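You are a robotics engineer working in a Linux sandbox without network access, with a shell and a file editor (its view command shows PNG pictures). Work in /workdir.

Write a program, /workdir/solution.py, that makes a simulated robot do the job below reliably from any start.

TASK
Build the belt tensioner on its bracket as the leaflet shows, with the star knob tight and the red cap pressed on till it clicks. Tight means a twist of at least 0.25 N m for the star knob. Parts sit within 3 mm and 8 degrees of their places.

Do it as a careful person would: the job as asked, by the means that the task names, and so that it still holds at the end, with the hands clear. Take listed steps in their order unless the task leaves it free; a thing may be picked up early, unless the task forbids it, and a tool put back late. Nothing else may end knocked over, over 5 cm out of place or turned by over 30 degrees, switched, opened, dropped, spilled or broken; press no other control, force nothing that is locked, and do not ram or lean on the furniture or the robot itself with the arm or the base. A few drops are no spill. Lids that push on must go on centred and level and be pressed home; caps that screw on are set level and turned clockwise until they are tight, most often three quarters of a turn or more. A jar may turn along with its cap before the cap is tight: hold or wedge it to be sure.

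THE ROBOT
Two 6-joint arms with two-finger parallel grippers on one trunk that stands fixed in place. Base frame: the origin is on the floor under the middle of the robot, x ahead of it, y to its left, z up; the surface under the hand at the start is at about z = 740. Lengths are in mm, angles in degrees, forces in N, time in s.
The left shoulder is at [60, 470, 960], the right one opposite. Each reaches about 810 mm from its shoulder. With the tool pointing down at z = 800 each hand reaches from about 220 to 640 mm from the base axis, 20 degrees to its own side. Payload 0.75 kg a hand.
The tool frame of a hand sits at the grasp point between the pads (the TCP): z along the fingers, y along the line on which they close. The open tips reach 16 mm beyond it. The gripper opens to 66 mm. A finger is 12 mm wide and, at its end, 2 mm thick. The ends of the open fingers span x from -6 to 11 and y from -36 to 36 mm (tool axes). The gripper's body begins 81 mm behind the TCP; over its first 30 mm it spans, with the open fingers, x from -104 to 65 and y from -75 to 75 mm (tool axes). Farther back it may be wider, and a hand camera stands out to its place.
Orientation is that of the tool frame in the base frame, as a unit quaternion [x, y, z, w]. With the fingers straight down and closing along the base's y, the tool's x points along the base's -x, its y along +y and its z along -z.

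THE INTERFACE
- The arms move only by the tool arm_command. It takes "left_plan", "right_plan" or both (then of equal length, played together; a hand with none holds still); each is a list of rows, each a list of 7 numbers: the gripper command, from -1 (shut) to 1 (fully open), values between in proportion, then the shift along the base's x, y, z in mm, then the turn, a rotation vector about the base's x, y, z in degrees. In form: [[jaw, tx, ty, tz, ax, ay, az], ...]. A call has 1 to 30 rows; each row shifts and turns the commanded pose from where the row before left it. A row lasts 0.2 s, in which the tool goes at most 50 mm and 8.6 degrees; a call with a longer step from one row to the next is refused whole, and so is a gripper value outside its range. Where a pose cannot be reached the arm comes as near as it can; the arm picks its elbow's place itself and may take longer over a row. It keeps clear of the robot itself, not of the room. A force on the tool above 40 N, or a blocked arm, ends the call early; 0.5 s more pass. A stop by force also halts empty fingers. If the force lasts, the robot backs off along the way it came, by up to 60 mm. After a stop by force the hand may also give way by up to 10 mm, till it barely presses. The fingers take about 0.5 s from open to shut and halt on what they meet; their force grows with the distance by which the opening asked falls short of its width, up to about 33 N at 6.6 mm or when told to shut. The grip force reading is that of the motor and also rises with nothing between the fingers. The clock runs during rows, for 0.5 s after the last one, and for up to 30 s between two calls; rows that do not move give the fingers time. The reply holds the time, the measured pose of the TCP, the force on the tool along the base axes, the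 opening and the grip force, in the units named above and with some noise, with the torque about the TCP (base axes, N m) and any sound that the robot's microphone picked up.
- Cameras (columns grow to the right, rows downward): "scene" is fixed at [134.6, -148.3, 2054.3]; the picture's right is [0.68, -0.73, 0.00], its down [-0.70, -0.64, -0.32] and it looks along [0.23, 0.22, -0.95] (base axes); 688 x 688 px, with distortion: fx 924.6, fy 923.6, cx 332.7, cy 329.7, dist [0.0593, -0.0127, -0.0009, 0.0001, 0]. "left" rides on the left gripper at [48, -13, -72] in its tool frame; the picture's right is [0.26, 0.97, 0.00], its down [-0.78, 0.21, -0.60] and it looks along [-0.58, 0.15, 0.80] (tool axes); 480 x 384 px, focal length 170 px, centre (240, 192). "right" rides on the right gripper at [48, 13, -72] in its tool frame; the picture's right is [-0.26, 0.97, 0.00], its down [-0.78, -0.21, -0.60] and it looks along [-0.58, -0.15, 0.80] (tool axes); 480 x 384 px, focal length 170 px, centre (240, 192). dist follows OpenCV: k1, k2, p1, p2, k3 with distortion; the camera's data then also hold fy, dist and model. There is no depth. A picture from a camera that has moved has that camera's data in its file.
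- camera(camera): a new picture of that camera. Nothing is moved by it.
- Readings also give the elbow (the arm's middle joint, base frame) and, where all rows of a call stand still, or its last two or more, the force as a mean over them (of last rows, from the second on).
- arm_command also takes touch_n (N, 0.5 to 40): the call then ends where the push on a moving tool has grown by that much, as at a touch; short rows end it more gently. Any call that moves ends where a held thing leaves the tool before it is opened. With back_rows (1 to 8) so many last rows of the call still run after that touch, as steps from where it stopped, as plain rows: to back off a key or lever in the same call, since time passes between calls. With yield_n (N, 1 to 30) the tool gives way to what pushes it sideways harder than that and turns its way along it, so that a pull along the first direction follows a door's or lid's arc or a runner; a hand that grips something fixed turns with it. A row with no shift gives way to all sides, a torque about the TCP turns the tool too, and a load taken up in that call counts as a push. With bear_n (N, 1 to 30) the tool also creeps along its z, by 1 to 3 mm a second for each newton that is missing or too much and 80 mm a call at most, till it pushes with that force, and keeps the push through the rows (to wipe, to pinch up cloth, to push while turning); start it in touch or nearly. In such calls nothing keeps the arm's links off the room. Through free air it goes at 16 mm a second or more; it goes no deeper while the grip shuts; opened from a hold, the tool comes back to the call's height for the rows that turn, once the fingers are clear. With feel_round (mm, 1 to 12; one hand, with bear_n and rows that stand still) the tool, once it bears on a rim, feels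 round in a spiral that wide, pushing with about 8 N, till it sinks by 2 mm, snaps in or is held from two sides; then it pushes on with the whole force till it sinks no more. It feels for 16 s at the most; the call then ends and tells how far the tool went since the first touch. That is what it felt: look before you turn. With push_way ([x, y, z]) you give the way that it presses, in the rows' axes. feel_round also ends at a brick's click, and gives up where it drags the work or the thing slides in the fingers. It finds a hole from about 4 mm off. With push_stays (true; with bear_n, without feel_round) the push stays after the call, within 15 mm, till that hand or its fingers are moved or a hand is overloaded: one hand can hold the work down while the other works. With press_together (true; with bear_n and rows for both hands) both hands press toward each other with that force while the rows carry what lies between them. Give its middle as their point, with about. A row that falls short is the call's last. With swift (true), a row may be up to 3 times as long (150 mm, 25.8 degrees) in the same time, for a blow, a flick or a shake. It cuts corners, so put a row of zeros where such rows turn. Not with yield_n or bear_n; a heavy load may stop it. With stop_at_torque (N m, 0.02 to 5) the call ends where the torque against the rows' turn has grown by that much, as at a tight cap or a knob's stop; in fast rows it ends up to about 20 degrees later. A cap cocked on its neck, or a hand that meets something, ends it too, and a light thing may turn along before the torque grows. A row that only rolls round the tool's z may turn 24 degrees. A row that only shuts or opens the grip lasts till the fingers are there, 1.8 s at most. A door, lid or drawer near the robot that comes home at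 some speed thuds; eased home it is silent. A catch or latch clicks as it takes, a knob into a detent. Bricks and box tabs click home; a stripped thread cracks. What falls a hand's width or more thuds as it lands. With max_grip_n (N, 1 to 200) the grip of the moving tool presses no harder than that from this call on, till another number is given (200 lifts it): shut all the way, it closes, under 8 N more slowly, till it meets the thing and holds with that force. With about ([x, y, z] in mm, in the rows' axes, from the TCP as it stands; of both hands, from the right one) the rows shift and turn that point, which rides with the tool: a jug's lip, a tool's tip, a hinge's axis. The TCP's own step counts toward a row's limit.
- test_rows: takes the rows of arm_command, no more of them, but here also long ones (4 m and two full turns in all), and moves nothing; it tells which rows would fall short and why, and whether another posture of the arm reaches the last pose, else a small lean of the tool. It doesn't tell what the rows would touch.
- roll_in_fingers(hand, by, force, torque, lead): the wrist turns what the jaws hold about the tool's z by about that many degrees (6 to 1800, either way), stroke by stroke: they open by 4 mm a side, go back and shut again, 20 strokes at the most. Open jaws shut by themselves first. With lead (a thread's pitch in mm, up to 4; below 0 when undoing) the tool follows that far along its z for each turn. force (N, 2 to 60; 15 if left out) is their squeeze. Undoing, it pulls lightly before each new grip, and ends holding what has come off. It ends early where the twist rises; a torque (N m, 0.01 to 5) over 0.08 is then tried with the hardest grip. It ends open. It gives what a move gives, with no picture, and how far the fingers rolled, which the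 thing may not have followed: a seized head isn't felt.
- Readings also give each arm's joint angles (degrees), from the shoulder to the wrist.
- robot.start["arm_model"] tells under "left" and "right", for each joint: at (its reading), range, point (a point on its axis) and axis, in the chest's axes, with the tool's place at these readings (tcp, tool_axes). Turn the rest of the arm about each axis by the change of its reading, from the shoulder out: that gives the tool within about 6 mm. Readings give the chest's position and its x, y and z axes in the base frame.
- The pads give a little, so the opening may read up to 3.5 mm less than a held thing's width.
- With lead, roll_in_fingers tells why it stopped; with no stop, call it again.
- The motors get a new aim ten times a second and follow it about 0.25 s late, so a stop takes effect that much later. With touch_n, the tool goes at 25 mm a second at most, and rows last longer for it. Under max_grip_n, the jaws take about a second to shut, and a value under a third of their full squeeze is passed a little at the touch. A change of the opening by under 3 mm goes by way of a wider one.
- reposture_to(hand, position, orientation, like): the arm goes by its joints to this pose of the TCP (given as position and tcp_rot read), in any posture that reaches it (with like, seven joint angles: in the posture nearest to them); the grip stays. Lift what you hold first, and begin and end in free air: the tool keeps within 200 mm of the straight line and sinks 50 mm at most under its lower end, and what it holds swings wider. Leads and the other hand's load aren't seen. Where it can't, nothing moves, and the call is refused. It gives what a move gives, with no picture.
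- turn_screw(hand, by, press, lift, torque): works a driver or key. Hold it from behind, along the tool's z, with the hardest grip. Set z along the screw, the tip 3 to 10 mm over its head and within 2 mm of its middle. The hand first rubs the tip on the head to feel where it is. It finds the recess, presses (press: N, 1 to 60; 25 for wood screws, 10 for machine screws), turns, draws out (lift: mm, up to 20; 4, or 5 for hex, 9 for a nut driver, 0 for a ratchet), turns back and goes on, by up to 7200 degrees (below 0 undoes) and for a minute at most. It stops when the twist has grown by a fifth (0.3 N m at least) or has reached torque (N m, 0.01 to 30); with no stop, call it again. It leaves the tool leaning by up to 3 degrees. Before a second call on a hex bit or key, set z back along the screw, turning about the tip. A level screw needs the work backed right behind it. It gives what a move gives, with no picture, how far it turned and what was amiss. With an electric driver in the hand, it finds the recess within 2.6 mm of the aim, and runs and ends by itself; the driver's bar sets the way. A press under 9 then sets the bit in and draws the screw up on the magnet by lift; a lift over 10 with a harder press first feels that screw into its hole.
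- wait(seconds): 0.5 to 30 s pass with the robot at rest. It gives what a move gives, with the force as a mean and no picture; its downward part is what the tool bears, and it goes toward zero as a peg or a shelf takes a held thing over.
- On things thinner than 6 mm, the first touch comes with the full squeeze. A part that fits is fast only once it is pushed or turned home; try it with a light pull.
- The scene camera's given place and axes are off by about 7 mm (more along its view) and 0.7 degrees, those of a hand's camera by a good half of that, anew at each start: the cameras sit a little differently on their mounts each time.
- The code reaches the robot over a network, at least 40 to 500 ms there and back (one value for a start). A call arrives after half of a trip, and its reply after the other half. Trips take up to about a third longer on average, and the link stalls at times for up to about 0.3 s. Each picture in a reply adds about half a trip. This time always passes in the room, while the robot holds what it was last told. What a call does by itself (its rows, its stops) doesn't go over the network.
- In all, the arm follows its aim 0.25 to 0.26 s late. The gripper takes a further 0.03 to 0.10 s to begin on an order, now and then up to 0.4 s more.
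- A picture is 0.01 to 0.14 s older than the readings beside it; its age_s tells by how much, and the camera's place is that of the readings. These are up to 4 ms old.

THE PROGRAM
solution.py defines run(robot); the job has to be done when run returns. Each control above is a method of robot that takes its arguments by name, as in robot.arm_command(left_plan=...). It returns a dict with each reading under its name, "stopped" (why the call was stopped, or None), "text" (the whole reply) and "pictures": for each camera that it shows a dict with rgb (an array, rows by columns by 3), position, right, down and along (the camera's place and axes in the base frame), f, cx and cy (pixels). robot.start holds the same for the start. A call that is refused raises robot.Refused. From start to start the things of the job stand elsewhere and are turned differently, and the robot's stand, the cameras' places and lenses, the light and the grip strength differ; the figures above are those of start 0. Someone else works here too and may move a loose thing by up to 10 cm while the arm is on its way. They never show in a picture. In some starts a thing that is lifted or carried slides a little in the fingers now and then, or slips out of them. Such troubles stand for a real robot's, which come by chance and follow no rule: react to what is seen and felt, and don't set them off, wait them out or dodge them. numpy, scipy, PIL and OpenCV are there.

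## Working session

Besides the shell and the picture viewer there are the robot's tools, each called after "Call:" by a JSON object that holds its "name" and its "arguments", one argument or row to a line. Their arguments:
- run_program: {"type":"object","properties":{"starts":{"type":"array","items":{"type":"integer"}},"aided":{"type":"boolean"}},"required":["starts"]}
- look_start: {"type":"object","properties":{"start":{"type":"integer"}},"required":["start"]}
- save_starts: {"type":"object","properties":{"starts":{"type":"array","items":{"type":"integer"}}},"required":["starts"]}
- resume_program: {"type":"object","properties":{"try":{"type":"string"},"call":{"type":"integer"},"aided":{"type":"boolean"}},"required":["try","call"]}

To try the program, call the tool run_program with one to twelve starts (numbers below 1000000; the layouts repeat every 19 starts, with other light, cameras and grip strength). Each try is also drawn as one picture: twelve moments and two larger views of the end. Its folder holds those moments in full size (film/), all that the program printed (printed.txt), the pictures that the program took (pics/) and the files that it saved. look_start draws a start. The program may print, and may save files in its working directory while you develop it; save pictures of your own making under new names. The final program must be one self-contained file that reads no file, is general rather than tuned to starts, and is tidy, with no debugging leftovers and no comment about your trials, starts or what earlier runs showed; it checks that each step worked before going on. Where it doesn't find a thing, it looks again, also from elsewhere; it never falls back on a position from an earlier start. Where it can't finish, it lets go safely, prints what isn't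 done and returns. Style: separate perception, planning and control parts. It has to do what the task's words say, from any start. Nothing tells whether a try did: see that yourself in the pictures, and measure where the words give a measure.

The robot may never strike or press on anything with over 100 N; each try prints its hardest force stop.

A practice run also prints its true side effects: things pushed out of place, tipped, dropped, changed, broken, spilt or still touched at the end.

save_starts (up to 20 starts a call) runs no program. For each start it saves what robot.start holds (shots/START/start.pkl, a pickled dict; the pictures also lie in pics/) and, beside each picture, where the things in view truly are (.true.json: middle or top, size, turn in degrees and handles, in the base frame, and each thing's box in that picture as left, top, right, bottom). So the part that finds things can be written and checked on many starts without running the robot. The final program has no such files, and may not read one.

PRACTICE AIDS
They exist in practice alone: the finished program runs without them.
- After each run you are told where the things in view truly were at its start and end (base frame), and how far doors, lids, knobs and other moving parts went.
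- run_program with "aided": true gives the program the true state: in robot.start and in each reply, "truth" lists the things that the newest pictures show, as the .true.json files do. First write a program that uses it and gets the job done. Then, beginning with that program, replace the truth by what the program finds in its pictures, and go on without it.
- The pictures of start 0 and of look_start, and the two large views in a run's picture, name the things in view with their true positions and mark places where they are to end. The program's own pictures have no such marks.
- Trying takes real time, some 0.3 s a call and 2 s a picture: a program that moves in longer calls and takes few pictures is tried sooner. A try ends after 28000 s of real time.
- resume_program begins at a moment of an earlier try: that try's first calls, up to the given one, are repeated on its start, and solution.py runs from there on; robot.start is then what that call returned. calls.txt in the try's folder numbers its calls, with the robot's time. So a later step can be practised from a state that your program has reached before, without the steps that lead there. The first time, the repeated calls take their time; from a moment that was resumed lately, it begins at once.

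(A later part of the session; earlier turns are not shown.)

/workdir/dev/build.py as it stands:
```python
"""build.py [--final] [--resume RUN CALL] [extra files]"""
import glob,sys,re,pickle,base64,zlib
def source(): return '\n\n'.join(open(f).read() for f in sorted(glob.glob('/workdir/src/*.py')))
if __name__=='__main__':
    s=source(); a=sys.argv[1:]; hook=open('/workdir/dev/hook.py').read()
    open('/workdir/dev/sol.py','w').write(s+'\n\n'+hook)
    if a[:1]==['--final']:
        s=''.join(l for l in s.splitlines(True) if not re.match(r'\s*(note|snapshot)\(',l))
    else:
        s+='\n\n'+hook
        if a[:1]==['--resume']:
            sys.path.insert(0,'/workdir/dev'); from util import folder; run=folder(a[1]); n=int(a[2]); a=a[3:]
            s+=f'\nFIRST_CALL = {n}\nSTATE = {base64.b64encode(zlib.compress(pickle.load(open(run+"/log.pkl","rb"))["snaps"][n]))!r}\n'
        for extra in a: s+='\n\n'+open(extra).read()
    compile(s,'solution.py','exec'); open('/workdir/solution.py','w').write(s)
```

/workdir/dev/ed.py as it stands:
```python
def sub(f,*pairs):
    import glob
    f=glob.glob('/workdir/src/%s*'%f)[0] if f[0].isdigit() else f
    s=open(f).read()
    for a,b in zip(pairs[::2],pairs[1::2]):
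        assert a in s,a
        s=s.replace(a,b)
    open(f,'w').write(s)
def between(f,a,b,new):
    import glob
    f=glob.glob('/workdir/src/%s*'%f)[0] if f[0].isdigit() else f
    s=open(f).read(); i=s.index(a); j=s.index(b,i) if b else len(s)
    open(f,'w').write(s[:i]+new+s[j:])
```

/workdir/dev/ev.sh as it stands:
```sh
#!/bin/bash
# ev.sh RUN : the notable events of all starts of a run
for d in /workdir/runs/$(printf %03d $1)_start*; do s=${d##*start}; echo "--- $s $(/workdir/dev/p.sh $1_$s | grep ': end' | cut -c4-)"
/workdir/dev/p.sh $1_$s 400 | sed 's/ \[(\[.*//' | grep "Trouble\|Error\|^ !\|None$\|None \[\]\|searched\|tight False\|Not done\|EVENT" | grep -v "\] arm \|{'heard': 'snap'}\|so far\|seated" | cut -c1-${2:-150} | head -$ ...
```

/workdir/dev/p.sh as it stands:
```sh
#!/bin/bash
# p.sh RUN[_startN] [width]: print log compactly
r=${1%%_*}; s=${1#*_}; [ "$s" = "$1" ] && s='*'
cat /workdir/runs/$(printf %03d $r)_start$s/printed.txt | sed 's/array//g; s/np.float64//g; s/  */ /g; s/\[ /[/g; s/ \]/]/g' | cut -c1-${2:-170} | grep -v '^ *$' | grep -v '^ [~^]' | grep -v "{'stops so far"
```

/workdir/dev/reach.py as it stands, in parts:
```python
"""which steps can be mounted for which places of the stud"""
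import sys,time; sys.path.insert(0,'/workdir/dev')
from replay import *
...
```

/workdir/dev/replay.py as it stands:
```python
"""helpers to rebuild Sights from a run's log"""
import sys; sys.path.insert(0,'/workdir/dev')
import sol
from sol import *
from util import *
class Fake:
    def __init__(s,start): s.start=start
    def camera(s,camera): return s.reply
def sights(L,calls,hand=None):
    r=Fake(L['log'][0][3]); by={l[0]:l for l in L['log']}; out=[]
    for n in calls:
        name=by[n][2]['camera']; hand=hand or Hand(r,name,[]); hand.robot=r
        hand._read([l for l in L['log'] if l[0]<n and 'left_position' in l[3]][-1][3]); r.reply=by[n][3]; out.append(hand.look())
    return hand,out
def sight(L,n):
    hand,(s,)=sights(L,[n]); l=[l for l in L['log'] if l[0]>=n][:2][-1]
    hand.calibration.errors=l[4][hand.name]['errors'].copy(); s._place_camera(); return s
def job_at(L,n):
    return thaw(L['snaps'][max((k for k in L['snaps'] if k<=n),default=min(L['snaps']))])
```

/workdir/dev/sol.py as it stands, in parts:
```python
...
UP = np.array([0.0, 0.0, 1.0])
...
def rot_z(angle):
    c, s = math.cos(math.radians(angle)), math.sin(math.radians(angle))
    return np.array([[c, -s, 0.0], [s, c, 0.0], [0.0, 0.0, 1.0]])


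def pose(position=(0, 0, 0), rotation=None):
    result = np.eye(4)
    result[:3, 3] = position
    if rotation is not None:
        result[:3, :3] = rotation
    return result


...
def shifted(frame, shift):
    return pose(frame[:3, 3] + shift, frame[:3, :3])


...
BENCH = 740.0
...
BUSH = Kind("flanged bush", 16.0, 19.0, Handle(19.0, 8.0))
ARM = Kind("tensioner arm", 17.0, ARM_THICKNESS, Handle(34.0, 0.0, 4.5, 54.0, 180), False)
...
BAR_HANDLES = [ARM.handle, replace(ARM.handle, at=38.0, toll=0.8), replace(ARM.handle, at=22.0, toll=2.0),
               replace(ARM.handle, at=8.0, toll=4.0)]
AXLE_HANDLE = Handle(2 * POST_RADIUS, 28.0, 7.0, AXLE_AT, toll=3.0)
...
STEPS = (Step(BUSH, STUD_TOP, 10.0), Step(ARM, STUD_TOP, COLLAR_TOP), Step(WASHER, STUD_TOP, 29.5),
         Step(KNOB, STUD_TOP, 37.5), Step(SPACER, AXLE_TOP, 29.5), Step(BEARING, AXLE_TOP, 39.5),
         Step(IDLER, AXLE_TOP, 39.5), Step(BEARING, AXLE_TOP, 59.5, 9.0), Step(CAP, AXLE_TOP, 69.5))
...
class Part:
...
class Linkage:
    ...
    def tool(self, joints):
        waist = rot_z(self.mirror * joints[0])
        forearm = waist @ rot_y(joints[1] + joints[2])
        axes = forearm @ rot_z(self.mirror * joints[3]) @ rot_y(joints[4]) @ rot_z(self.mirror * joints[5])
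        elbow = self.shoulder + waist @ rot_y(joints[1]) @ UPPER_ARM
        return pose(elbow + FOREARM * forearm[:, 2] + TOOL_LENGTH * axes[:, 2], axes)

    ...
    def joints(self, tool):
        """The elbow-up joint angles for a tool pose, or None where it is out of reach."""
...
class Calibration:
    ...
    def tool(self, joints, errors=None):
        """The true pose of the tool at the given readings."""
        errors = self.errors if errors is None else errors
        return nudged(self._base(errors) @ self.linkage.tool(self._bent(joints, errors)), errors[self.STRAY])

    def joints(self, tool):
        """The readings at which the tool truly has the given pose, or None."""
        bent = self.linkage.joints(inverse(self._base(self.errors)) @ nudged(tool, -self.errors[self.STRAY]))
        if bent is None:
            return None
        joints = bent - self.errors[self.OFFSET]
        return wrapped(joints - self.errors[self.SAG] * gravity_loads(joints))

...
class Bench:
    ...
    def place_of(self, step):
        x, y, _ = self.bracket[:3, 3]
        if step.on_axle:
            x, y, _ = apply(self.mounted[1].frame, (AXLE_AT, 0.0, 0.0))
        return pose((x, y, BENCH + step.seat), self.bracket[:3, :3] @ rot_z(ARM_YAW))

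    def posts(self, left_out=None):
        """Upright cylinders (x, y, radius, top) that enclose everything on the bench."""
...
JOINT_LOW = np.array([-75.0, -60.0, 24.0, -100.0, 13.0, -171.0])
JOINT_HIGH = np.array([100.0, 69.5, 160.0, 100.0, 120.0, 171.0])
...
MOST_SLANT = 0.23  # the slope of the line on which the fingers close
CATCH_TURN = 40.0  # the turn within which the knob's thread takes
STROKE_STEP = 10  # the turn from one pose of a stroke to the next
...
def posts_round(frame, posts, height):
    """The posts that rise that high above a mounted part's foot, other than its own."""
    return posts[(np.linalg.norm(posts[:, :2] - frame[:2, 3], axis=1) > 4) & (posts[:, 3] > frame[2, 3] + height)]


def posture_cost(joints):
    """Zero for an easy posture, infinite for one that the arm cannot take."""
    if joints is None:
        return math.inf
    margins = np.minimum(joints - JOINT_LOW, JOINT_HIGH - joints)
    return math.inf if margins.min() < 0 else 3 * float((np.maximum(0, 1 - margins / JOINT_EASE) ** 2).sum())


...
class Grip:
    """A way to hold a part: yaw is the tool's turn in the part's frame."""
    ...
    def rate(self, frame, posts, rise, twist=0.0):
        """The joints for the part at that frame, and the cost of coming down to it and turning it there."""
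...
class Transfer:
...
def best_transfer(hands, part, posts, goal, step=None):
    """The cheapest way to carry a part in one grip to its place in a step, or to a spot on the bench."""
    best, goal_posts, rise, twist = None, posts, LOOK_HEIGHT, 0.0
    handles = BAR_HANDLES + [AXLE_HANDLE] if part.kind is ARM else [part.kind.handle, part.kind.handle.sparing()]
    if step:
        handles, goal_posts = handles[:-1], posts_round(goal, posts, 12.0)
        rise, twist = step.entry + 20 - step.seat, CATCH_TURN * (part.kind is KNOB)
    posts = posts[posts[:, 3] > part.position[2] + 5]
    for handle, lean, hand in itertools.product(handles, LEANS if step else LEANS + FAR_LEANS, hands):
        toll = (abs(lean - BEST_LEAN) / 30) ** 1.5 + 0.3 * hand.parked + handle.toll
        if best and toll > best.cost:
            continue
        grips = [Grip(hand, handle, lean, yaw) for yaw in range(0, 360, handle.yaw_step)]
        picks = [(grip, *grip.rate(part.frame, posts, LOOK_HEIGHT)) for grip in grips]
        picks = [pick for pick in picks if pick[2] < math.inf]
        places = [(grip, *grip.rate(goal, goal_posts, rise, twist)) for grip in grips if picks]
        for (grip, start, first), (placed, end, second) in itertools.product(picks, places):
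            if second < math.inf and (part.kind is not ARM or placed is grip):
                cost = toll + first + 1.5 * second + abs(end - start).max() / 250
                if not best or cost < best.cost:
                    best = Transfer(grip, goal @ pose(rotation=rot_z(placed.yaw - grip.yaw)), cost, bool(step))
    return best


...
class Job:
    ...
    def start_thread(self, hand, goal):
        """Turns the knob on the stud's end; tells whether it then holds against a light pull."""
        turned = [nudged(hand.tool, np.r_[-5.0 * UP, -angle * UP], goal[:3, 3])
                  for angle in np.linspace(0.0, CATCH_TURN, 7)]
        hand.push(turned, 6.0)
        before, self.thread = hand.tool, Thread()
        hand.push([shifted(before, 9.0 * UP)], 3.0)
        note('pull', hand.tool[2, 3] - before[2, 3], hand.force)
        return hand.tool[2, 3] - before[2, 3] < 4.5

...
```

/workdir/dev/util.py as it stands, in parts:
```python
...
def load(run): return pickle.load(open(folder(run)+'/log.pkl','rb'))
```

```bash
cd /workdir && grep -H "\] pull" runs/03[4-9]*/printed.txt runs/04[0-6]*/printed.txt | awk '$3>1.0{print substr($1,6,14),$3,$4,$5,$6} END{print NR}'; cat > /tmp/e.py <<'E'
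import sys; sys.path.insert(0,'/workdir/dev')
from ed import *
sub('60','CATCH_TURN = 40.0','CATCH_TURN = 30.0',
'''        places = [(grip, *grip.rate(goal, goal_posts, rise, twist)) for grip in grips if picks]
        for (grip, start, first), (placed, end, second) in itertools.product(picks, places):
            if second < math.inf and (part.kind is not ARM or placed is grip):
                cost = toll + first + 1.5 * second + abs(end - start).max() / 250
                if not best or cost < best.cost:
                    best = Transfer(grip, goal @ pose(rotation=rot_z(placed.yaw - grip.yaw)), cost, bool(step))
''','''        if twist:
            grips = [Grip(hand, handle, lean, yaw) for yaw in range(0, 360, 5)]
        places = [(grip, *grip.rate(goal, goal_posts, rise, twist)) for grip in grips if picks]
        for (grip, start, first), (placed, end, second) in itertools.product(picks, places):
            if second < math.inf and (part.kind is not ARM or placed is grip):
                cost = toll + first + 1.5 * second + abs(end - start).max() / 250
                if not best or cost < best.cost:
                    best = Transfer(grip, goal @ pose(rotation=rot_z(placed.yaw - grip.yaw)), cost, bool(step))
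''')
sub('20','''               replace(ARM.handle, at=8.0, toll=4.0)]''','''               replace(ARM.handle, at=8.0, toll=4.0), replace(ARM.handle, at=76.0, toll=6.0)]''')
sub('90','before[2, 3] < 4.5','before[2, 3] < 2.5')
E
python3 /tmp/e.py && python3 dev/build.py && sed -i 's/^print(collections.*//' dev/reach.py && time python3 dev/reach.py "[(520,-5),(520,45),(570,45),(570,-5),(470,45),(620,195),(370,45)]" 6
```

```text
034_start107/p 6.88 [1.4, 0.2, -4.9]
035_start215/p 14.9 [9.3, -8.0, -4.6]
040_start332/p 1.1 [4.7, -4.2, -21.7]
042_start340/p 7.96 [1.3, -1.1, -5.8]
042_start340/p 8.08 [0.4, 0.5, -4.3]
042_start340/p 7.64 [5.1, -4.1, -5.8]
042_start340/p 8.3 [2.4, -2.2, -3.8]
042_start340/p 6.94 [0.6, 0.9, -3.7]
042_start340/p 9.78 [4.4, -4.8, -4.2]
042_start340/p 8.86 [3.9, -3.9, -4.3]
042_start340/p 8.07 [5.0, -2.9, -5.1]
042_start340/p 7.85 [1.9, -0.5, -5.8]
042_start340/p 7.33 [2.9, -2.4, -4.3]
042_start340/p 6.96 [1.0, -1.3, -4.9]
042_start340/p 8.38 [5.0, -4.9, -5.5]
042_start340/p 6.09 [4.4, -3.7, -4.2]
042_start340/p 8.72 [4.9, -5.2, -4.1]
042_start340/p 8.28 [2.4, -2.2, -4.6]
042_start340/p 8.55 [3.7, -2.9, -4.9]
042_start340/p 7.36 [1.2, -1.8, -4.3]
042_start340/p 6.57 [6.7, -5.1, -4.1]
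042_start340/p 7.62 [6.8, -6.0, -4.1]
042_start340/p 8.94 [5.4, -3.2, -4.3]
042_start340/p 6.9 [0.5, -0.8, -5.0]
042_start340/p 7.65 [1.7, -0.6, -4.9]
042_start340/p 5.24 [1.2, -0.9, -4.6]
042_start340/p 6.84 [5.3, -3.1, -4.5]
042_start340/p 7.37 [5.5, -4.1, -4.1]
042_start340/p 7.2 [2.5, -2.3, -4.2]
042_start340/p 8.36 [2.6, -1.2, -4.4]
042_start340/p 8.85 [1.2, -0.5, -4.0]
042_start340/p 9.37 [6.4, -6.5, -3.8]
042_start340/p 7.67 [6.6, -5.3, -3.8]
042_start340/p 10.03 [-0.3, 0.1, -4.8]
042_start340/p 6.8 [3.5, -2.0, -5.4]
042_start340/p 9.14 [0.5, 0.7, -5.6]
042_start340/p 6.79 [1.7, -0.3, -4.3]
042_start340/p 8.08 [6.1, -5.6, -4.4]
043_start347/p 6.71 [8.1, -3.3, -4.7]
043_start347/p 9.93 [6.7, -5.6, -5.1]
043_start348/p 4.95 [4.4, -5.0, -4.8]
043_start348/p 7.03 [8.3, -9.2, -4.4]
043_start348/p 8.26 [5.9, -7.5, -5.7]
043_start348/p 3.03 [1.4, -1.7, -4.8]
043_start348/p 4.63 [5.4, -5.5, -5.3]
043_start348/p 5.24 [2.9, -2.3, -4.6]
043_start348/p 8.63 [6.3, -6.5, -4.9]
043_start348/p 6.61 [6.2, -8.3, -4.1]
043_start348/p 5.76 [3.8, -5.4, -4.1]
043_start348/p 9.34 [6.6, -8.6, -4.7]
043_start348/p 3.38 [5.0, -7.3, -7.8]
043_start350/p 7.92 [0.6, -0.3, -3.7]
043_start350/p 8.22 [0.7, -1.5, -4.2]
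043_start350/p 6.39 [9.9, -7.1, -3.4]
043_start350/p 6.43 [1.4, -1.0, -4.5]
043_start350/p 5.02 [2.1, -2.3, -4.7]
043_start350/p 10.0 [7.3, -6.2, -3.8]
045_start2016/ 4.06 [15.8, -10.5, -11.0]
156
(520, -5)
   3knob 32:0 32:0 32:0 32:0 27:0 32:0
   stroke -30x7 -30x7 -30x7 -30x7 -30x7 -30x7
(520, 45)
   3knob 27:0 27:0 27:0 27:0 27:0 27:0
   stroke -22x10 -22x10 -22x10 -22x10 -22x10 -22x10
(570, 45)
   1arm NONE 40:10 NONE NONE NONE NONE
   3knob 36:0 36:0 36:0 32:0 36:0 32:0
   stroke -30x7 -30x7 -30x7 -30x7 -30x7 -30x7
(570, -5)
   3knob 40:1 40:1 40:2 40:2 40:2 40:1
   stroke -38x7 -38x7 -38x7 -38x7 -38x7 -38x7
(470, 45)
   3knob 27:0 27:0 27:0 27:0 27:0 27:0
   stroke -15x16 -15x16 -15x16 -15x16 -15x16 -15x16
(620, 195)
   3knob 27:0 27:0 27:0 27:0 27:0 27:0
   stroke -22x10 -22x10 -22x10 -22x10 -22x10 -22x10
(370, 45)
   3knob 27:0 27:0 27:0 27:0 27:0 27:0
   stroke 0x19 0x19 0x19 0x19 0x19 0x19
real	1m3.291s
user	1m3.335s
sys	0m0.080s
```

```bash
cd /workdir && cat > dev/reach3.py <<'E'
import sys,time; sys.path.insert(0,'/workdir/dev')
from replay import *
start=pickle.load(open('shots/0/start.pkl','rb'))
job=Job(Fake(start)); job.bench.bracket=pose((570,45,BENCH)); job.bench.mounted.append(Part(BUSH,job.bench.place_of(STEPS[0]))); G=job.bench.place_of(STEPS[1]); posts=posts_round(G,job.bench.posts(),12.)
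for h in job.hands:
  for H in BAR_HANDLES:
    s=''
    for lean in (32,36,40,44,-20,-30,-38):
        t=''
        for yaw in (0,180):
            g=Grip(h,H,lean,yaw); j=h.calibration.joints(g.tool(G)); j2=h.calibration.joints(g.tool(shifted(G,48*UP))); c=g.rate(G,posts,48)[1]
            t+='' if j is None else 'j%d(%.0f)'%(k:=int(np.argmax((j<JOINT_LOW)|(j>JOINT_HIGH))),j[k]) if posture_cost(j)==math.inf else 'rise' if posture_cost(j2)==math.inf else '%.1f'%c
        s+=f' {lean}:{t:8}'
    print(h.name[0],H.at,s)
E
python3 dev/reach3.py
```

```text
l 54.0  32:         36:         40:         44:         -20:         -30:         -38:        
l 38.0  32:         36:         40:         44:j1(76)   -20:         -30:         -38:        
l 22.0  32:         36:j1(76)   40:j1(73)   44:j1(72)   -20:         -30:         -38:j1(76)  
l 8.0  32:j1(74)   36:j1(71)   40:j1(70)   44:2.8      -20:         -30:         -38:j1(71)  
l 76.0  32:         36:         40:         44:         -20:         -30:         -38:        
r 54.0  32:         36:         40:j1(80)   44:j1(76)   -20:         -30:         -38:        
r 38.0  32:         36:         40:         44:         -20:         -30:         -38:        
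r 22.0  32:         36:         40:         44:         -20:         -30:         -38:        
r 8.0  32:         36:         40:         44:         -20:         -30:         -38:        
r 76.0  32:j1(78)   36:j1(73)   40:j1(71)   44:j1(70)   -20:         -30:         -38:j1(73)  
```

```bash
cd /workdir && sed -i 's/at=76.0, toll=6.0/at=AXLE_AT, toll=6.0/' src/20_things.py && python3 dev/build.py && python3 dev/reach.py "[(570,45)]" 6 && cat > dev/x6.py <<'E'
BAR_HANDLES[:] = [replace(BAR_HANDLES[-1], toll=0.0)]
STEPS = STEPS[:4]
E
python3 dev/build.py dev/x6.py
```

```text
(570, 45)
   3knob 36:0 36:0 36:0 32:0 36:0 32:0
   stroke -30x7 -30x7 -30x7 -30x7 -30x7 -30x7
```

Call:
{"name": "run_program", "arguments": {
  "starts": [2035,2036,2040],
  "aided": true
}}

```text
start 2035: the program ran to its end; ended at 228 s after 83 calls; force stops 0; side effects: none; picture: runs/049_start2035/film.png
truly, at the start (base frame, mm): flanged bush middle [552.0, 210.0, 750.0], turned 112.0 degrees; tensioner arm middle [314.0, 172.0, 771.0], turned -37.0 degrees; clamp washer middle [371.0, 42.0, 744.0], turned -58.0 degrees; axle spacer middle [676.0, -377.0, 745.0], turned -65.0 degrees; sealed bearing middle [706.0, 253.0, 745.0], turned -31.0 degrees; flanged idler middle [588.0, -218.0, 755.0], turned 9.0 degrees; sealed bearing middle [588.0, -290.0, 745.0], turned 142.0 degrees; star knob middle [508.0, 511.0, 752.0], turned 52.0 degrees; retaining cap middle [481.0, 70.0, 747.0], turned 145.0 degrees
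truly, at the end (base frame, mm): flanged bush middle [570.0, 95.0, 760.0], turned 110.0 degrees; tensioner arm middle [314.0, 172.0, 771.0], turned -37.0 degrees; clamp washer middle [371.0, 42.0, 744.0], turned -58.0 degrees; axle spacer middle [676.0, -377.0, 745.0], turned -65.0 degrees; sealed bearing middle [706.0, 253.0, 745.0], turned -31.0 degrees; flanged idler middle [588.0, -218.0, 755.0], turned 9.0 degrees; sealed bearing middle [588.0, -290.0, 745.0], turned 142.0 degrees; star knob middle [508.0, 511.0, 752.0], turned 52.0 degrees; retaining cap middle [481.0, 70.0, 747.0], turned 145.0 degrees

start 2036: the program ran to its end; ended at 435 s after 201 calls; force stops 0; side effects: none; picture: runs/049_start2036/film.png
truly, at the start (base frame, mm): flanged bush middle [539.0, 253.0, 750.0], turned 109.0 degrees; tensioner arm middle [300.0, 23.0, 771.0], turned -75.0 degrees; clamp washer middle [648.0, 330.0, 744.0], turned 171.0 degrees; axle spacer middle [615.0, 17.0, 745.0], turned 33.0 degrees; sealed bearing middle [389.0, -413.0, 745.0], turned 61.0 degrees; flanged idler middle [498.0, -267.0, 755.0], turned 161.0 degrees; sealed bearing middle [268.0, -195.0, 745.0], turned -43.0 degrees; star knob middle [421.0, 20.0, 752.0], turned -79.0 degrees; retaining cap middle [357.0, -211.0, 747.0], turned 32.0 degrees
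truly, at the end (base frame, mm): tensioner arm middle [520.0, -49.0, 787.0], turned -90.0 degrees; clamp washer middle [520.0, -5.0, 774.0], turned 121.0 degrees; axle spacer middle [615.0, 17.0, 745.0], turned 33.0 degrees; sealed bearing middle [389.0, -413.0, 745.0], turned 61.0 degrees; flanged idler middle [498.0, -267.0, 755.0], turned 161.0 degrees; sealed bearing middle [268.0, -195.0, 745.0], turned -43.0 degrees; star knob middle [520.0, -5.0, 789.0], turned -153.0 degrees; retaining cap middle [357.0, -211.0, 747.0], turned 32.0 degrees

start 2040: the program ran to its end; ended at 381 s after 196 calls; force stops 0; side effects: none; picture: runs/049_start2040/film.png
truly, at the start (base frame, mm): flanged bush middle [488.0, 267.0, 750.0], turned -28.0 degrees; tensioner arm middle [518.0, 45.0, 771.0], turned 163.0 degrees; clamp washer middle [646.0, -212.0, 744.0], turned 32.0 degrees; axle spacer middle [610.0, -107.0, 745.0], turned 91.0 degrees; sealed bearing middle [433.0, -288.0, 745.0], turned 179.0 degrees; flanged idler middle [473.0, -396.0, 755.0], turned 103.0 degrees; sealed bearing middle [415.0, -138.0, 745.0], turned -42.0 degrees; star knob middle [283.0, 39.0, 752.0], turned 35.0 degrees; retaining cap middle [585.0, -321.0, 747.0], turned 45.0 degrees
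truly, at the end (base frame, mm): tensioner arm middle [520.0, -149.0, 787.0], turned -89.0 degrees; clamp washer middle [520.0, -104.0, 774.0], turned 58.0 degrees; axle spacer middle [610.0, -107.0, 745.0], turned 91.0 degrees; sealed bearing middle [433.0, -288.0, 745.0], turned 179.0 degrees; flanged idler middle [473.0, -396.0, 755.0], turned 103.0 degrees; sealed bearing middle [415.0, -143.0, 745.0], turned -48.0 degrees; star knob middle [520.0, -105.0, 789.0], turned -90.0 degrees; retaining cap middle [585.0, -321.0, 747.0], turned 45.0 degrees
```

```bash
cd /workdir && dev/ev.sh 49; for s in 2035 2036 2040; do dev/p.sh 49_$s 130 | sed 's/ \[(\[.*//' | awk '/: tensioner arm/{p=1} /: clamp washer/{p=0} (p && /plan|hold|off|seated/) || /pull/' | uniq -f1 | tail -7; done
```

```text
--- 2035 call 83 real 314s: end
[44] plan tensioner arm left None
[46] plan tensioner arm left None
Trouble: no hand can take the tensioner arm where it lies.
[49] plan tensioner arm left None
[51] plan tensioner arm left None
Trouble: no hand can take the tensioner arm where it lies.
[54] plan tensioner arm left None
[56] plan tensioner arm left None
Trouble: no hand can take the tensioner arm where it lies.
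[59] plan tensioner arm left None
[61] plan tensioner arm left None
Trouble: no hand can take the tensioner arm where it lies.
[64] plan tensioner arm left None
[66] plan tensioner arm left None
--- 2036 call 201 real 533s: end
--- 2040 call 196 real 492s: end
Trouble: the tensioner arm has slipped out of the fingers.
[44] plan tensioner arm left None
[69] hold 88/91 33.4 [-0.27 -1.03 -0.24 0.36 0.16 0.67]
[71] hold 90/91 33.4 [-0.28 -1.01 -0.26 0.47 0.22 0.66]
[73] hold 90/91 33.4 [-0.27 -1.03 -0.27 0.37 0.21 0.68]
[78] hold 89/90 33.4 [-0.28 -0.97 -0.3 0.3 0.18 0.59]
[78] off [-1.21 0.07 35.16 -0.11 -0.06 0.23]
[97] seated 162/162 149/157 [-0.34 -0.24 5.92 5.81 -0.3 -0.03]
[141] pull 0.42 [10.5, -11.1, -12.2]
[109] hold 92/98 33.5 [-0.1 -1.11 -0.57 0.36 0.1 0.72]
[111] hold 94/98 33.5 [-0.15 -1.13 -0.67 0.44 0.19 0.77]
[113] hold 95/98 33.5 [-0.13 -1.06 -0.59 0.4 0.16 0.69]
[116] hold 93/97 33.5 [-0.15 -1.03 -0.54 0.33 0.2 0.62]
[116] off [-0.11 -1.53 33.46 -0.14 0.08 0.02]
[124] seated 167/167 163/171 [-0.17 -0. 6.11 5.8 -0.72 0.17]
[164] pull 0.29 [17.5, 14.0, -16.7]
```

```bash
cd /workdir && dev/p.sh 49_2040 130 | sed 's/ \[(\[.*//' | awk '/: tensioner arm/{p=1} /aligned/{if(p)exit} p' | grep -v "bracket\|locate" | uniq -f1 | head -40
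```

```text
== call 62 real 125s: tensioner arm
[62] plan tensioner arm left (15, 180, ([411.77, 27. , 740.]), (2.46))
[65] plan tensioner arm left (15, 180, ([411.77, 27. , 740.]), (2.58))
[72] at grip [1.55 -0.61 0.23 -0.1 -0.19 0.12]
[73] closed 33.5 32.8 [2.23 -0.7 0.81 -0.02 -0.31 0.24]
[75] hold 72/79 33.5 [-0.88 -0.46 -0.28 -0.33 0.09 0.28]
[78] put down [411.97 27.1 741.29]
[79] plan tensioner arm right (15, 0, ([511.25, -93.13, 755.5]), (0.79))
[82] plan tensioner arm right (15, 0, ([511.25, -93.13, 755.5]), (0.49))
[87] at grip [0.67 -0.32 0.99 -0.14 0. -0.47]
[88] closed 33.5 33.5 [0.35 -1.03 1.47 -0.42 0.16 -0.44]
[90] hold 140/151 33.5 [-0.72 0.99 -0.07 -0.09 -0.01 0.7]
Trouble: the tensioner arm has slipped out of the fingers.
== call 91 real 202s: trouble
== call 92 real 204s: tensioner arm
[94] overview [511.25 -93.13] [('knob', ([277., 49.])), ('washer', ([637., -199.])), ('arm', ([495., -162.]))]
[96] seated 149/183 28/162 None
[96] seated 28/162 35/181 None
[96] seated 35/181 15/180 None
[98] seated 157/195 31/150 None
[98] seated 31/150 31/168 None
[98] seated 31/168 9/179 None
[98] plan tensioner arm right (27, 180, ([511.25, -93.13, 755.5]), (0.09))
[106] at grip [1.3 0.38 0.52 0.04 -0.27 -0.12]
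[107] closed 33.5 33.0 [1.2 0.37 0.32 0.02 -0.25 -0.21]
[109] hold 92/98 33.5 [-0.1 -1.11 -0.57 0.36 0.1 0.72]
[111] hold 94/98 33.5 [-0.15 -1.13 -0.67 0.44 0.19 0.77]
[113] hold 95/98 33.5 [-0.13 -1.06 -0.59 0.4 0.16 0.69]
[116] hold 93/97 33.5 [-0.15 -1.03 -0.54 0.33 0.2 0.62]
[116] off [-0.11 -1.53 33.46 -0.14 0.08 0.02]
```

```bash
cd /workdir && python3 dev/build.py && tail -5 solution.py | cut -c1-100
```

```text
    except Exception:
        traceback.print_exc(file=__import__('sys').stdout)
    finally:
        snapshot('end'); pickle.dump(dict(log=LOG, fits=FITS, snaps=SNAPS), open('log.pkl', 'wb'))
    if globals().get('QUIET', True): print(' ' * 3000)
```

Call:
{"name": "run_program", "arguments": {
  "starts": [2035,2037,2038,2039,2041,2042,2043,2044,2045,2046,2047,2055],
  "aided": true
}}

```text
start 2035: the program ran to its end; ended at 553 s after 294 calls; force stops 0; side effects: none; picture: runs/050_start2035/film.png
truly, at the start (base frame, mm): flanged bush middle [552.0, 210.0, 750.0], turned 112.0 degrees; tensioner arm middle [314.0, 172.0, 771.0], turned -37.0 degrees; clamp washer middle [371.0, 42.0, 744.0], turned -58.0 degrees; axle spacer middle [676.0, -377.0, 745.0], turned -65.0 degrees; sealed bearing middle [706.0, 253.0, 745.0], turned -31.0 degrees; flanged idler middle [588.0, -218.0, 755.0], turned 9.0 degrees; sealed bearing middle [588.0, -290.0, 745.0], turned 142.0 degrees; star knob middle [508.0, 511.0, 752.0], turned 52.0 degrees; retaining cap middle [481.0, 70.0, 747.0], turned 145.0 degrees
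truly, at the end (base frame, mm): tensioner arm middle [571.0, 51.0, 787.0], turned -89.0 degrees; clamp washer middle [570.0, 94.0, 774.0], turned -28.0 degrees; sealed bearing middle [571.0, 5.0, 805.0], turned -46.0 degrees; flanged idler middle [571.0, 5.0, 795.0], turned 3.0 degrees; star knob middle [570.0, 95.0, 789.0], turned -78.0 degrees; retaining cap middle [571.0, 5.0, 818.0], turned 124.0 degrees

start 2037: the program ran to its end; ended at 557 s after 309 calls; force stops 0; side effects: none; picture: runs/050_start2037/film.png
truly, at the start (base frame, mm): flanged bush middle [303.0, 228.0, 750.0], turned -19.0 degrees; tensioner arm middle [472.0, 72.0, 771.0], turned -133.0 degrees; clamp washer middle [610.0, 310.0, 744.0], turned 77.0 degrees; axle spacer middle [385.0, -104.0, 745.0], turned 165.0 degrees; sealed bearing middle [584.0, -274.0, 745.0], turned -41.0 degrees; flanged idler middle [729.0, -351.0, 755.0], turned -129.0 degrees; sealed bearing middle [372.0, -194.0, 745.0], turned 35.0 degrees; star knob middle [458.0, 203.0, 752.0], turned -65.0 degrees; retaining cap middle [666.0, -171.0, 747.0], turned -81.0 degrees
truly, at the end (base frame, mm): tensioner arm middle [520.0, -49.0, 787.0], turned -90.0 degrees; clamp washer middle [520.0, -5.0, 774.0], turned 27.0 degrees; axle spacer middle [521.0, -94.0, 775.0], turned 171.0 degrees; sealed bearing middle [521.0, -95.0, 805.0], turned -10.0 degrees; flanged idler middle [521.0, -95.0, 795.0], turned -107.0 degrees; sealed bearing middle [521.0, -95.0, 785.0], turned 51.0 degrees; star knob middle [520.0, -5.0, 789.0], turned -164.0 degrees; retaining cap middle [521.0, -94.0, 818.0], turned -76.0 degrees

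start 2038: the program ran to its end; ended at 494 s after 258 calls; force stops 0; side effects: none; picture: runs/050_start2038/film.png
truly, at the start (base frame, mm): flanged bush middle [688.0, 315.0, 750.0], turned -124.0 degrees; tensioner arm middle [382.0, 380.0, 771.0], turned 73.0 degrees; clamp washer middle [470.0, 232.0, 744.0], turned -52.0 degrees; axle spacer middle [549.0, 188.0, 745.0], turned -106.0 degrees; sealed bearing middle [534.0, -162.0, 745.0], turned 146.0 degrees; flanged idler middle [611.0, -96.0, 755.0], turned 64.0 degrees; sealed bearing middle [447.0, -253.0, 745.0], turned 129.0 degrees; star knob middle [574.0, 253.0, 752.0], turned 70.0 degrees; retaining cap middle [429.0, 78.0, 747.0], turned -59.0 degrees
truly, at the end (base frame, mm): tensioner arm middle [520.0, 51.0, 787.0], turned -89.0 degrees; clamp washer middle [520.0, 95.0, 774.0], turned -79.0 degrees; axle spacer middle [521.0, 5.0, 775.0], turned -108.0 degrees; sealed bearing middle [521.0, 5.0, 805.0], turned 152.0 degrees; flanged idler middle [521.0, 5.0, 795.0], turned 83.0 degrees; star knob middle [520.0, 95.0, 789.0], turned -14.0 degrees; retaining cap middle [521.0, 5.0, 818.0], turned -74.0 degrees

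start 2039: the program ran to its end; ended at 610 s after 289 calls; force stops 0; side effects: none; picture: runs/050_start2039/film.png
truly, at the start (base frame, mm): flanged bush middle [431.0, 98.0, 750.0], turned -78.0 degrees; tensioner arm middle [459.0, 399.0, 771.0], turned -162.0 degrees; clamp washer middle [398.0, -95.0, 744.0], turned -137.0 degrees; axle spacer middle [543.0, -358.0, 745.0], turned 70.0 degrees; sealed bearing middle [574.0, -183.0, 745.0], turned 125.0 degrees; flanged idler middle [613.0, -311.0, 755.0], turned -44.0 degrees; sealed bearing middle [440.0, -360.0, 745.0], turned 167.0 degrees; star knob middle [572.0, 62.0, 752.0], turned 51.0 degrees; retaining cap middle [316.0, -182.0, 747.0], turned -50.0 degrees
truly, at the end (base frame, mm): tensioner arm middle [520.0, -49.0, 787.0], turned -91.0 degrees; clamp washer middle [520.0, -4.0, 774.0], turned -158.0 degrees; sealed bearing middle [520.0, -94.0, 805.0], turned 131.0 degrees; flanged idler middle [520.0, -94.0, 795.0], turned -4.0 degrees; sealed bearing middle [520.0, -94.0, 785.0], turned 164.0 degrees; star knob middle [520.0, -5.0, 789.0], turned -18.0 degrees; retaining cap middle [520.0, -94.0, 818.0], turned -88.0 degrees

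start 2041: the program ran to its end; ended at 579 s after 266 calls; force stops 0; side effects: none; picture: runs/050_start2041/film.png
truly, at the start (base frame, mm): flanged bush middle [349.0, 165.0, 750.0], turned 68.0 degrees; tensioner arm middle [577.0, 307.0, 771.0], turned -154.0 degrees; clamp washer middle [583.0, 215.0, 744.0], turned 73.0 degrees; axle spacer middle [628.0, -65.0, 745.0], turned 30.0 degrees; sealed bearing middle [405.0, 186.0, 745.0], turned 4.0 degrees; flanged idler middle [527.0, -139.0, 755.0], turned 0.0 degrees; sealed bearing middle [442.0, -145.0, 745.0], turned 59.0 degrees; star knob middle [435.0, -53.0, 752.0], turned 85.0 degrees; retaining cap middle [513.0, 195.0, 747.0], turned 142.0 degrees
truly, at the end (base frame, mm): tensioner arm middle [520.0, 50.0, 787.0], turned -90.0 degrees; clamp washer middle [521.0, 95.0, 774.0], turned 54.0 degrees; flanged idler middle [521.0, 5.0, 795.0], turned 18.0 degrees; sealed bearing middle [520.0, 5.0, 805.0], turned 44.0 degrees; star knob middle [520.0, 95.0, 789.0], turned 52.0 degrees; retaining cap middle [520.0, 5.0, 818.0], turned 115.0 degrees

start 2042: the program ran to its end; ended at 649 s after 311 calls; force stops 0; side effects: none; picture: runs/050_start2042/film.png
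truly, at the start (base frame, mm): flanged bush middle [578.0, 124.0, 750.0], turned 70.0 degrees; tensioner arm middle [429.0, 374.0, 771.0], turned 167.0 degrees; clamp washer middle [413.0, 237.0, 744.0], turned -55.0 degrees; axle spacer middle [350.0, -123.0, 745.0], turned 71.0 degrees; sealed bearing middle [538.0, -192.0, 745.0], turned 30.0 degrees; flanged idler middle [639.0, -41.0, 755.0], turned 32.0 degrees; sealed bearing middle [585.0, -249.0, 745.0], turned 1.0 degrees; star knob middle [434.0, 120.0, 752.0], turned 70.0 degrees; retaining cap middle [434.0, -257.0, 747.0], turned -6.0 degrees
truly, at the end (base frame, mm): tensioner arm middle [520.0, -49.0, 787.0], turned -90.0 degrees; clamp washer middle [520.0, -5.0, 774.0], turned -37.0 degrees; axle spacer middle [520.0, -95.0, 775.0], turned 35.0 degrees; sealed bearing middle [520.0, -95.0, 785.0], turned 37.0 degrees; flanged idler middle [520.0, -95.0, 795.0], turned 46.0 degrees; sealed bearing middle [520.0, -95.0, 805.0], turned 20.0 degrees; star knob middle [520.0, -5.0, 789.0], turned -9.0 degrees; retaining cap middle [520.0, -95.0, 818.0], turned -18.0 degrees

start 2043: the program ran to its end; ended at 445 s after 253 calls; force stops 0; side effects: none; picture: runs/050_start2043/film.png
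truly, at the start (base frame, mm): flanged bush middle [637.0, 107.0, 750.0], turned 45.0 degrees; tensioner arm middle [576.0, 263.0, 771.0], turned -52.0 degrees; clamp washer middle [376.0, 118.0, 744.0], turned 156.0 degrees; axle spacer middle [444.0, -13.0, 745.0], turned -83.0 degrees; sealed bearing middle [349.0, -54.0, 745.0], turned -8.0 degrees; flanged idler middle [597.0, -97.0, 755.0], turned 65.0 degrees; sealed bearing middle [446.0, -105.0, 745.0], turned -38.0 degrees; star knob middle [469.0, 398.0, 752.0], turned -66.0 degrees; retaining cap middle [433.0, 41.0, 747.0], turned 54.0 degrees
truly, at the end (base frame, mm): tensioner arm middle [520.0, 51.0, 787.0], turned -90.0 degrees; clamp washer middle [520.0, 94.0, 774.0], turned 146.0 degrees; sealed bearing middle [521.0, 6.0, 785.0], turned 11.0 degrees; flanged idler middle [521.0, 6.0, 795.0], turned 84.0 degrees; sealed bearing middle [521.0, 6.0, 805.0], turned -21.0 degrees; star knob middle [520.0, 95.0, 789.0], turned 152.0 degrees; retaining cap middle [521.0, 6.0, 818.0], turned 55.0 degrees

start 2044: the program ran to its end; ended at 711 s after 312 calls; force stops 0; side effects: none; picture: runs/050_start2044/film.png
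truly, at the start (base frame, mm): flanged bush middle [363.0, 83.0, 750.0], turned 5.0 degrees; tensioner arm middle [601.0, 131.0, 771.0], turned -29.0 degrees; clamp washer middle [466.0, 202.0, 744.0], turned 11.0 degrees; axle spacer middle [581.0, -197.0, 745.0], turned 30.0 degrees; sealed bearing middle [314.0, -64.0, 745.0], turned -92.0 degrees; flanged idler middle [468.0, -337.0, 755.0], turned 111.0 degrees; sealed bearing middle [555.0, -257.0, 745.0], turned 114.0 degrees; star knob middle [393.0, 283.0, 752.0], turned -91.0 degrees; retaining cap middle [613.0, 51.0, 747.0], turned 94.0 degrees
truly, at the end (base frame, mm): flanged bush middle [520.0, -5.0, 760.0], turned -3.0 degrees; tensioner arm middle [520.0, -50.0, 787.0], turned -90.0 degrees; clamp washer middle [520.0, -6.0, 774.0], turned -23.0 degrees; flanged idler middle [521.0, -95.0, 795.0], turned 129.0 degrees; sealed bearing middle [521.0, -95.0, 805.0], turned 132.0 degrees; star knob middle [520.0, -5.0, 789.0], turned 135.0 degrees; retaining cap middle [521.0, -95.0, 818.0], turned 19.0 degrees

start 2045: the program ran to its end; ended at 518 s after 261 calls; force stops 0; side effects: none; picture: runs/050_start2045/film.png
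truly, at the start (base frame, mm): flanged bush middle [274.0, 299.0, 750.0], turned -105.0 degrees; tensioner arm middle [448.0, 256.0, 771.0], turned 144.0 degrees; clamp washer middle [606.0, 274.0, 744.0], turned 156.0 degrees; axle spacer middle [600.0, -176.0, 745.0], turned 153.0 degrees; sealed bearing middle [620.0, 215.0, 745.0], turned 4.0 degrees; flanged idler middle [475.0, -52.0, 755.0], turned 83.0 degrees; sealed bearing middle [601.0, -60.0, 745.0], turned -36.0 degrees; star knob middle [642.0, 367.0, 752.0], turned -164.0 degrees; retaining cap middle [339.0, -182.0, 747.0], turned 90.0 degrees
truly, at the end (base frame, mm): tensioner arm middle [520.0, 101.0, 787.0], turned -91.0 degrees; clamp washer middle [520.0, 145.0, 774.0], turned 135.0 degrees; sealed bearing middle [519.0, 56.0, 805.0], turned -23.0 degrees; flanged idler middle [519.0, 56.0, 795.0], turned 102.0 degrees; star knob middle [520.0, 145.0, 789.0], turned 72.0 degrees; retaining cap middle [519.0, 56.0, 818.0], turned 41.0 degrees

start 2046: the program ran to its end; ended at 543 s after 279 calls; force stops 0; side effects: none; picture: runs/050_start2046/film.png
truly, at the start (base frame, mm): flanged bush middle [405.0, 70.0, 750.0], turned 23.0 degrees; tensioner arm middle [522.0, 191.0, 771.0], turned -65.0 degrees; clamp washer middle [609.0, 371.0, 744.0], turned 23.0 degrees; axle spacer middle [597.0, -291.0, 745.0], turned 61.0 degrees; sealed bearing middle [489.0, -190.0, 745.0], turned 70.0 degrees; flanged idler middle [351.0, -47.0, 755.0], turned 138.0 degrees; sealed bearing middle [576.0, -178.0, 745.0], turned 93.0 degrees; star knob middle [655.0, 181.0, 752.0], turned 10.0 degrees; retaining cap middle [331.0, -147.0, 747.0], turned 84.0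 degrees
truly, at the end (base frame, mm): tensioner arm middle [520.0, -50.0, 787.0], turned -90.0 degrees; clamp washer middle [520.0, -6.0, 774.0], turned -28.0 degrees; sealed bearing middle [520.0, -95.0, 785.0], turned 70.0 degrees; flanged idler middle [520.0, -95.0, 795.0], turned 115.0 degrees; sealed bearing middle [520.0, -95.0, 805.0], turned 98.0 degrees; star knob middle [520.0, -5.0, 789.0], turned -86.0 degrees; retaining cap middle [520.0, -95.0, 818.0], turned 48.0 degrees

start 2047: the program ran to its end; ended at 543 s after 272 calls; force stops 0; side effects: none; picture: runs/050_start2047/film.png
truly, at the start (base frame, mm): flanged bush middle [419.0, 127.0, 750.0], turned 130.0 degrees; tensioner arm middle [625.0, 215.0, 771.0], turned 133.0 degrees; clamp washer middle [437.0, 196.0, 744.0], turned -168.0 degrees; axle spacer middle [398.0, -39.0, 745.0], turned -168.0 degrees; sealed bearing middle [643.0, -294.0, 745.0], turned -20.0 degrees; flanged idler middle [609.0, -69.0, 755.0], turned 15.0 degrees; sealed bearing middle [396.0, -236.0, 745.0], turned -85.0 degrees; star knob middle [528.0, 226.0, 752.0], turned -63.0 degrees; retaining cap middle [289.0, -59.0, 747.0], turned -129.0 degrees
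truly, at the end (base frame, mm): tensioner arm middle [521.0, 101.0, 787.0], turned -89.0 degrees; clamp washer middle [520.0, 145.0, 774.0], turned -171.0 degrees; sealed bearing middle [521.0, 55.0, 805.0], turned 4.0 degrees; flanged idler middle [521.0, 55.0, 795.0], turned 27.0 degrees; star knob middle [520.0, 145.0, 789.0], turned -145.0 degrees; retaining cap middle [521.0, 55.0, 818.0], turned -89.0 degrees

start 2055: the program ran to its end; ended at 606 s after 289 calls; force stops 0; side effects: none; picture: runs/050_start2055/film.png
truly, at the start (base frame, mm): flanged bush middle [539.0, 253.0, 750.0], turned 109.0 degrees; tensioner arm middle [300.0, 23.0, 771.0], turned -75.0 degrees; clamp washer middle [648.0, 330.0, 744.0], turned 171.0 degrees; axle spacer middle [615.0, 17.0, 745.0], turned 33.0 degrees; sealed bearing middle [389.0, -413.0, 745.0], turned 61.0 degrees; flanged idler middle [498.0, -267.0, 755.0], turned 161.0 degrees; sealed bearing middle [268.0, -195.0, 745.0], turned -43.0 degrees; star knob middle [421.0, 20.0, 752.0], turned -79.0 degrees; retaining cap middle [357.0, -211.0, 747.0], turned 32.0 degrees
truly, at the end (base frame, mm): tensioner arm middle [520.0, -50.0, 787.0], turned -89.0 degrees; clamp washer middle [520.0, -6.0, 774.0], turned 128.0 degrees; axle spacer middle [521.0, -95.0, 775.0], turned -45.0 degrees; sealed bearing middle [521.0, -95.0, 805.0], turned 122.0 degrees; flanged idler middle [521.0, -95.0, 795.0], turned -168.0 degrees; star knob middle [520.0, -5.0, 789.0], turned -174.0 degrees; retaining cap middle [521.0, -95.0, 818.0], turned 65.0 degrees
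```

```bash
cd /workdir && dev/ev.sh 50 | grep -v "^---.*end$" ; grep -h -o "took [0-9.]* N" runs/050_*/printed.txt | tr '\n' ' '; grep -h "\] pull" runs/050*/printed.txt | cut -d' ' -f3 | tr '\n' ' '
```

```text
[269] EVENT tamped 0.16
[67] hold 77/158 34.2 None
Trouble: the tensioner arm does not lie right in the fingers.
[24] locate flanged bush 23/92 [675.91 308.27 740.] None
[145] locate axle spacer 5/64 [616.64 -62.45 740.] None
[24] locate flanged bush 20/89 [372.4 83. 740.] None
took 0.43 N took 0.34 N took 0.45 N took 0.65 N took 0.55 N took 0.41 N took 0.64 N took 0.36 N took 0.36 N took 0.55 N took 0.64 N took 0.63 N 0.21 0.79 0.32 0.69 0.7 0.66 0.37 0.52 0.04 0.67 0.2 0.43 
```

```bash
cd /workdir && python3 dev/build.py --final && awk 'length>120{print FILENAME": "FNR": "length}' solution.py; python3 dev/lint.py; wc solution.py; cp solution.py dev/final_v2.py; diff dev/final_v1.py solution.py | grep '^>' | cut -c1-125; md5sum solution.py
```

```text
once: []
undefined: set()
washer_edges {'eye'}
bearing_edges {'eye'}
idler_edges {'eye'}
lifted_cap_edges {'eye'}
[]
 2044 11273 99070 solution.py
> WORK_MIDDLE = np.array([np.mean(WORK_AREA[:2]), np.mean(WORK_AREA[2:]), BENCH])
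> # The bracket's frame lies on the bench under the stud, with y away from the pin.
> PLATE_MIDDLE = np.array([0.0, np.mean(PLATE_Y), 0.0])
> LABEL_X, LABEL_Y = (-40.7, -29.35), (-77.2, -12.85)
>                replace(ARM.handle, at=8.0, toll=4.0), replace(ARM.handle, at=AXLE_AT, toll=6.0)]
>     def _within(self, frame, xs, ys, margin):
>         """The mask of a rectangle, given by its spans in a frame."""
>         local = apply(inverse(frame), self.points)[..., :2]
>         return (abs(local - np.mean((xs, ys), axis=1)) < np.ptp((xs, ys), axis=1) / 2 + margin).all(-1)
> 
>         """The bracket's frame, or None. Its bright label tells which way round it is."""
>         options = []
>         for patch, yaw in itertools.product(self.patches(self.grey, 12000, 20000, opening=25), (-90.0, 90.0)):
>                 frame = levelled(pose(patch.centre, rot_z(patch.yaw + yaw)), BENCH) @ pose(-PLATE_MIDDLE)
>                 label = self.light[self._within(frame, LABEL_X, LABEL_Y, 0.0)]
>                 contrast = np.percentile(label, 80) - np.median(self.light[patch.cells])
>                 if contrast > 9:
>                     options.append((-contrast, frame))
>         return cheapest(options)
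>                 if seen < width / 3 or left[0] < WORK_MIDDLE[0]:
>         plate = self._within(bracket, PLATE_X, PLATE_Y, 3.0)
>     label = box_rim(LABEL_X, LABEL_Y, PLATE_TOP + 0.2, -1, LIGHT, step=3.2)
>                                              slice(21, 25), slice(25, 31))
>                    [20.0, 20.0, 1.0, 1.5], [0.2] * 3, [0.07] * 3]
>     def _base(self, errors):
>         """The robot's base, shifted and turned to suit the place in which the bracket was first seen."""
>         x, y, z, yaw = errors[self.BASE]
>         return nudged(np.eye(4), np.array([x, y, z, 0.0, 0.0, yaw]), WORK_MIDDLE)
> 
>         return nudged(self._base(errors) @ self.linkage.tool(self._bent(joints, errors)), errors[self.STRAY])
>         bent = self.linkage.joints(inverse(self._base(self.errors)) @ nudged(tool, -self.errors[self.STRAY]))
>         return pose((x, y, BENCH + step.seat), self.bracket[:3, :3] @ rot_z(ARM_YAW))
>             posts += [(*apply(self.bracket, (x, y, 0.0))[:2], radius, BENCH + top) for x, y, radius, top in
> CATCH_TURN = 30.0  # the turn within which the knob's thread takes
>         if twist:
>             grips = [Grip(hand, handle, lean, yaw) for yaw in range(0, 360, 5)]
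>         middle = apply(bracket, PLATE_MIDDLE)
>             if not any(other.calibrated for other in self.hands):
>                 self.bench.bracket = None
>     def loads(self):
>         return self.turned + further < FREE_TURN and (self.loads()[-1:] < TIGHT / 2).all()
>         margins = np.maximum(self.loads() - TIGHT, 0.0)
>         return hand.tool[2, 3] - before[2, 3] < 2.5
>         turns = (1.0, 5.0 if step.kind is ARM else 1.0, 0.01 if step.kind.round else 10.0)
>         spread = linalg.block_diag(0.6, 0.6, 8.0, part.frame[:3, :3] * turns)
>         if undone:
>             print(f"Not done: fitting the {', '.join(undone)}.")
>         else:
>             print(f"The tensioner is built: the knob took {self.thread.loads().max():.2f} N m and the cap clicked.")
cdc43a6cbd0324763f83e0008d7bac9c  solution.py
```

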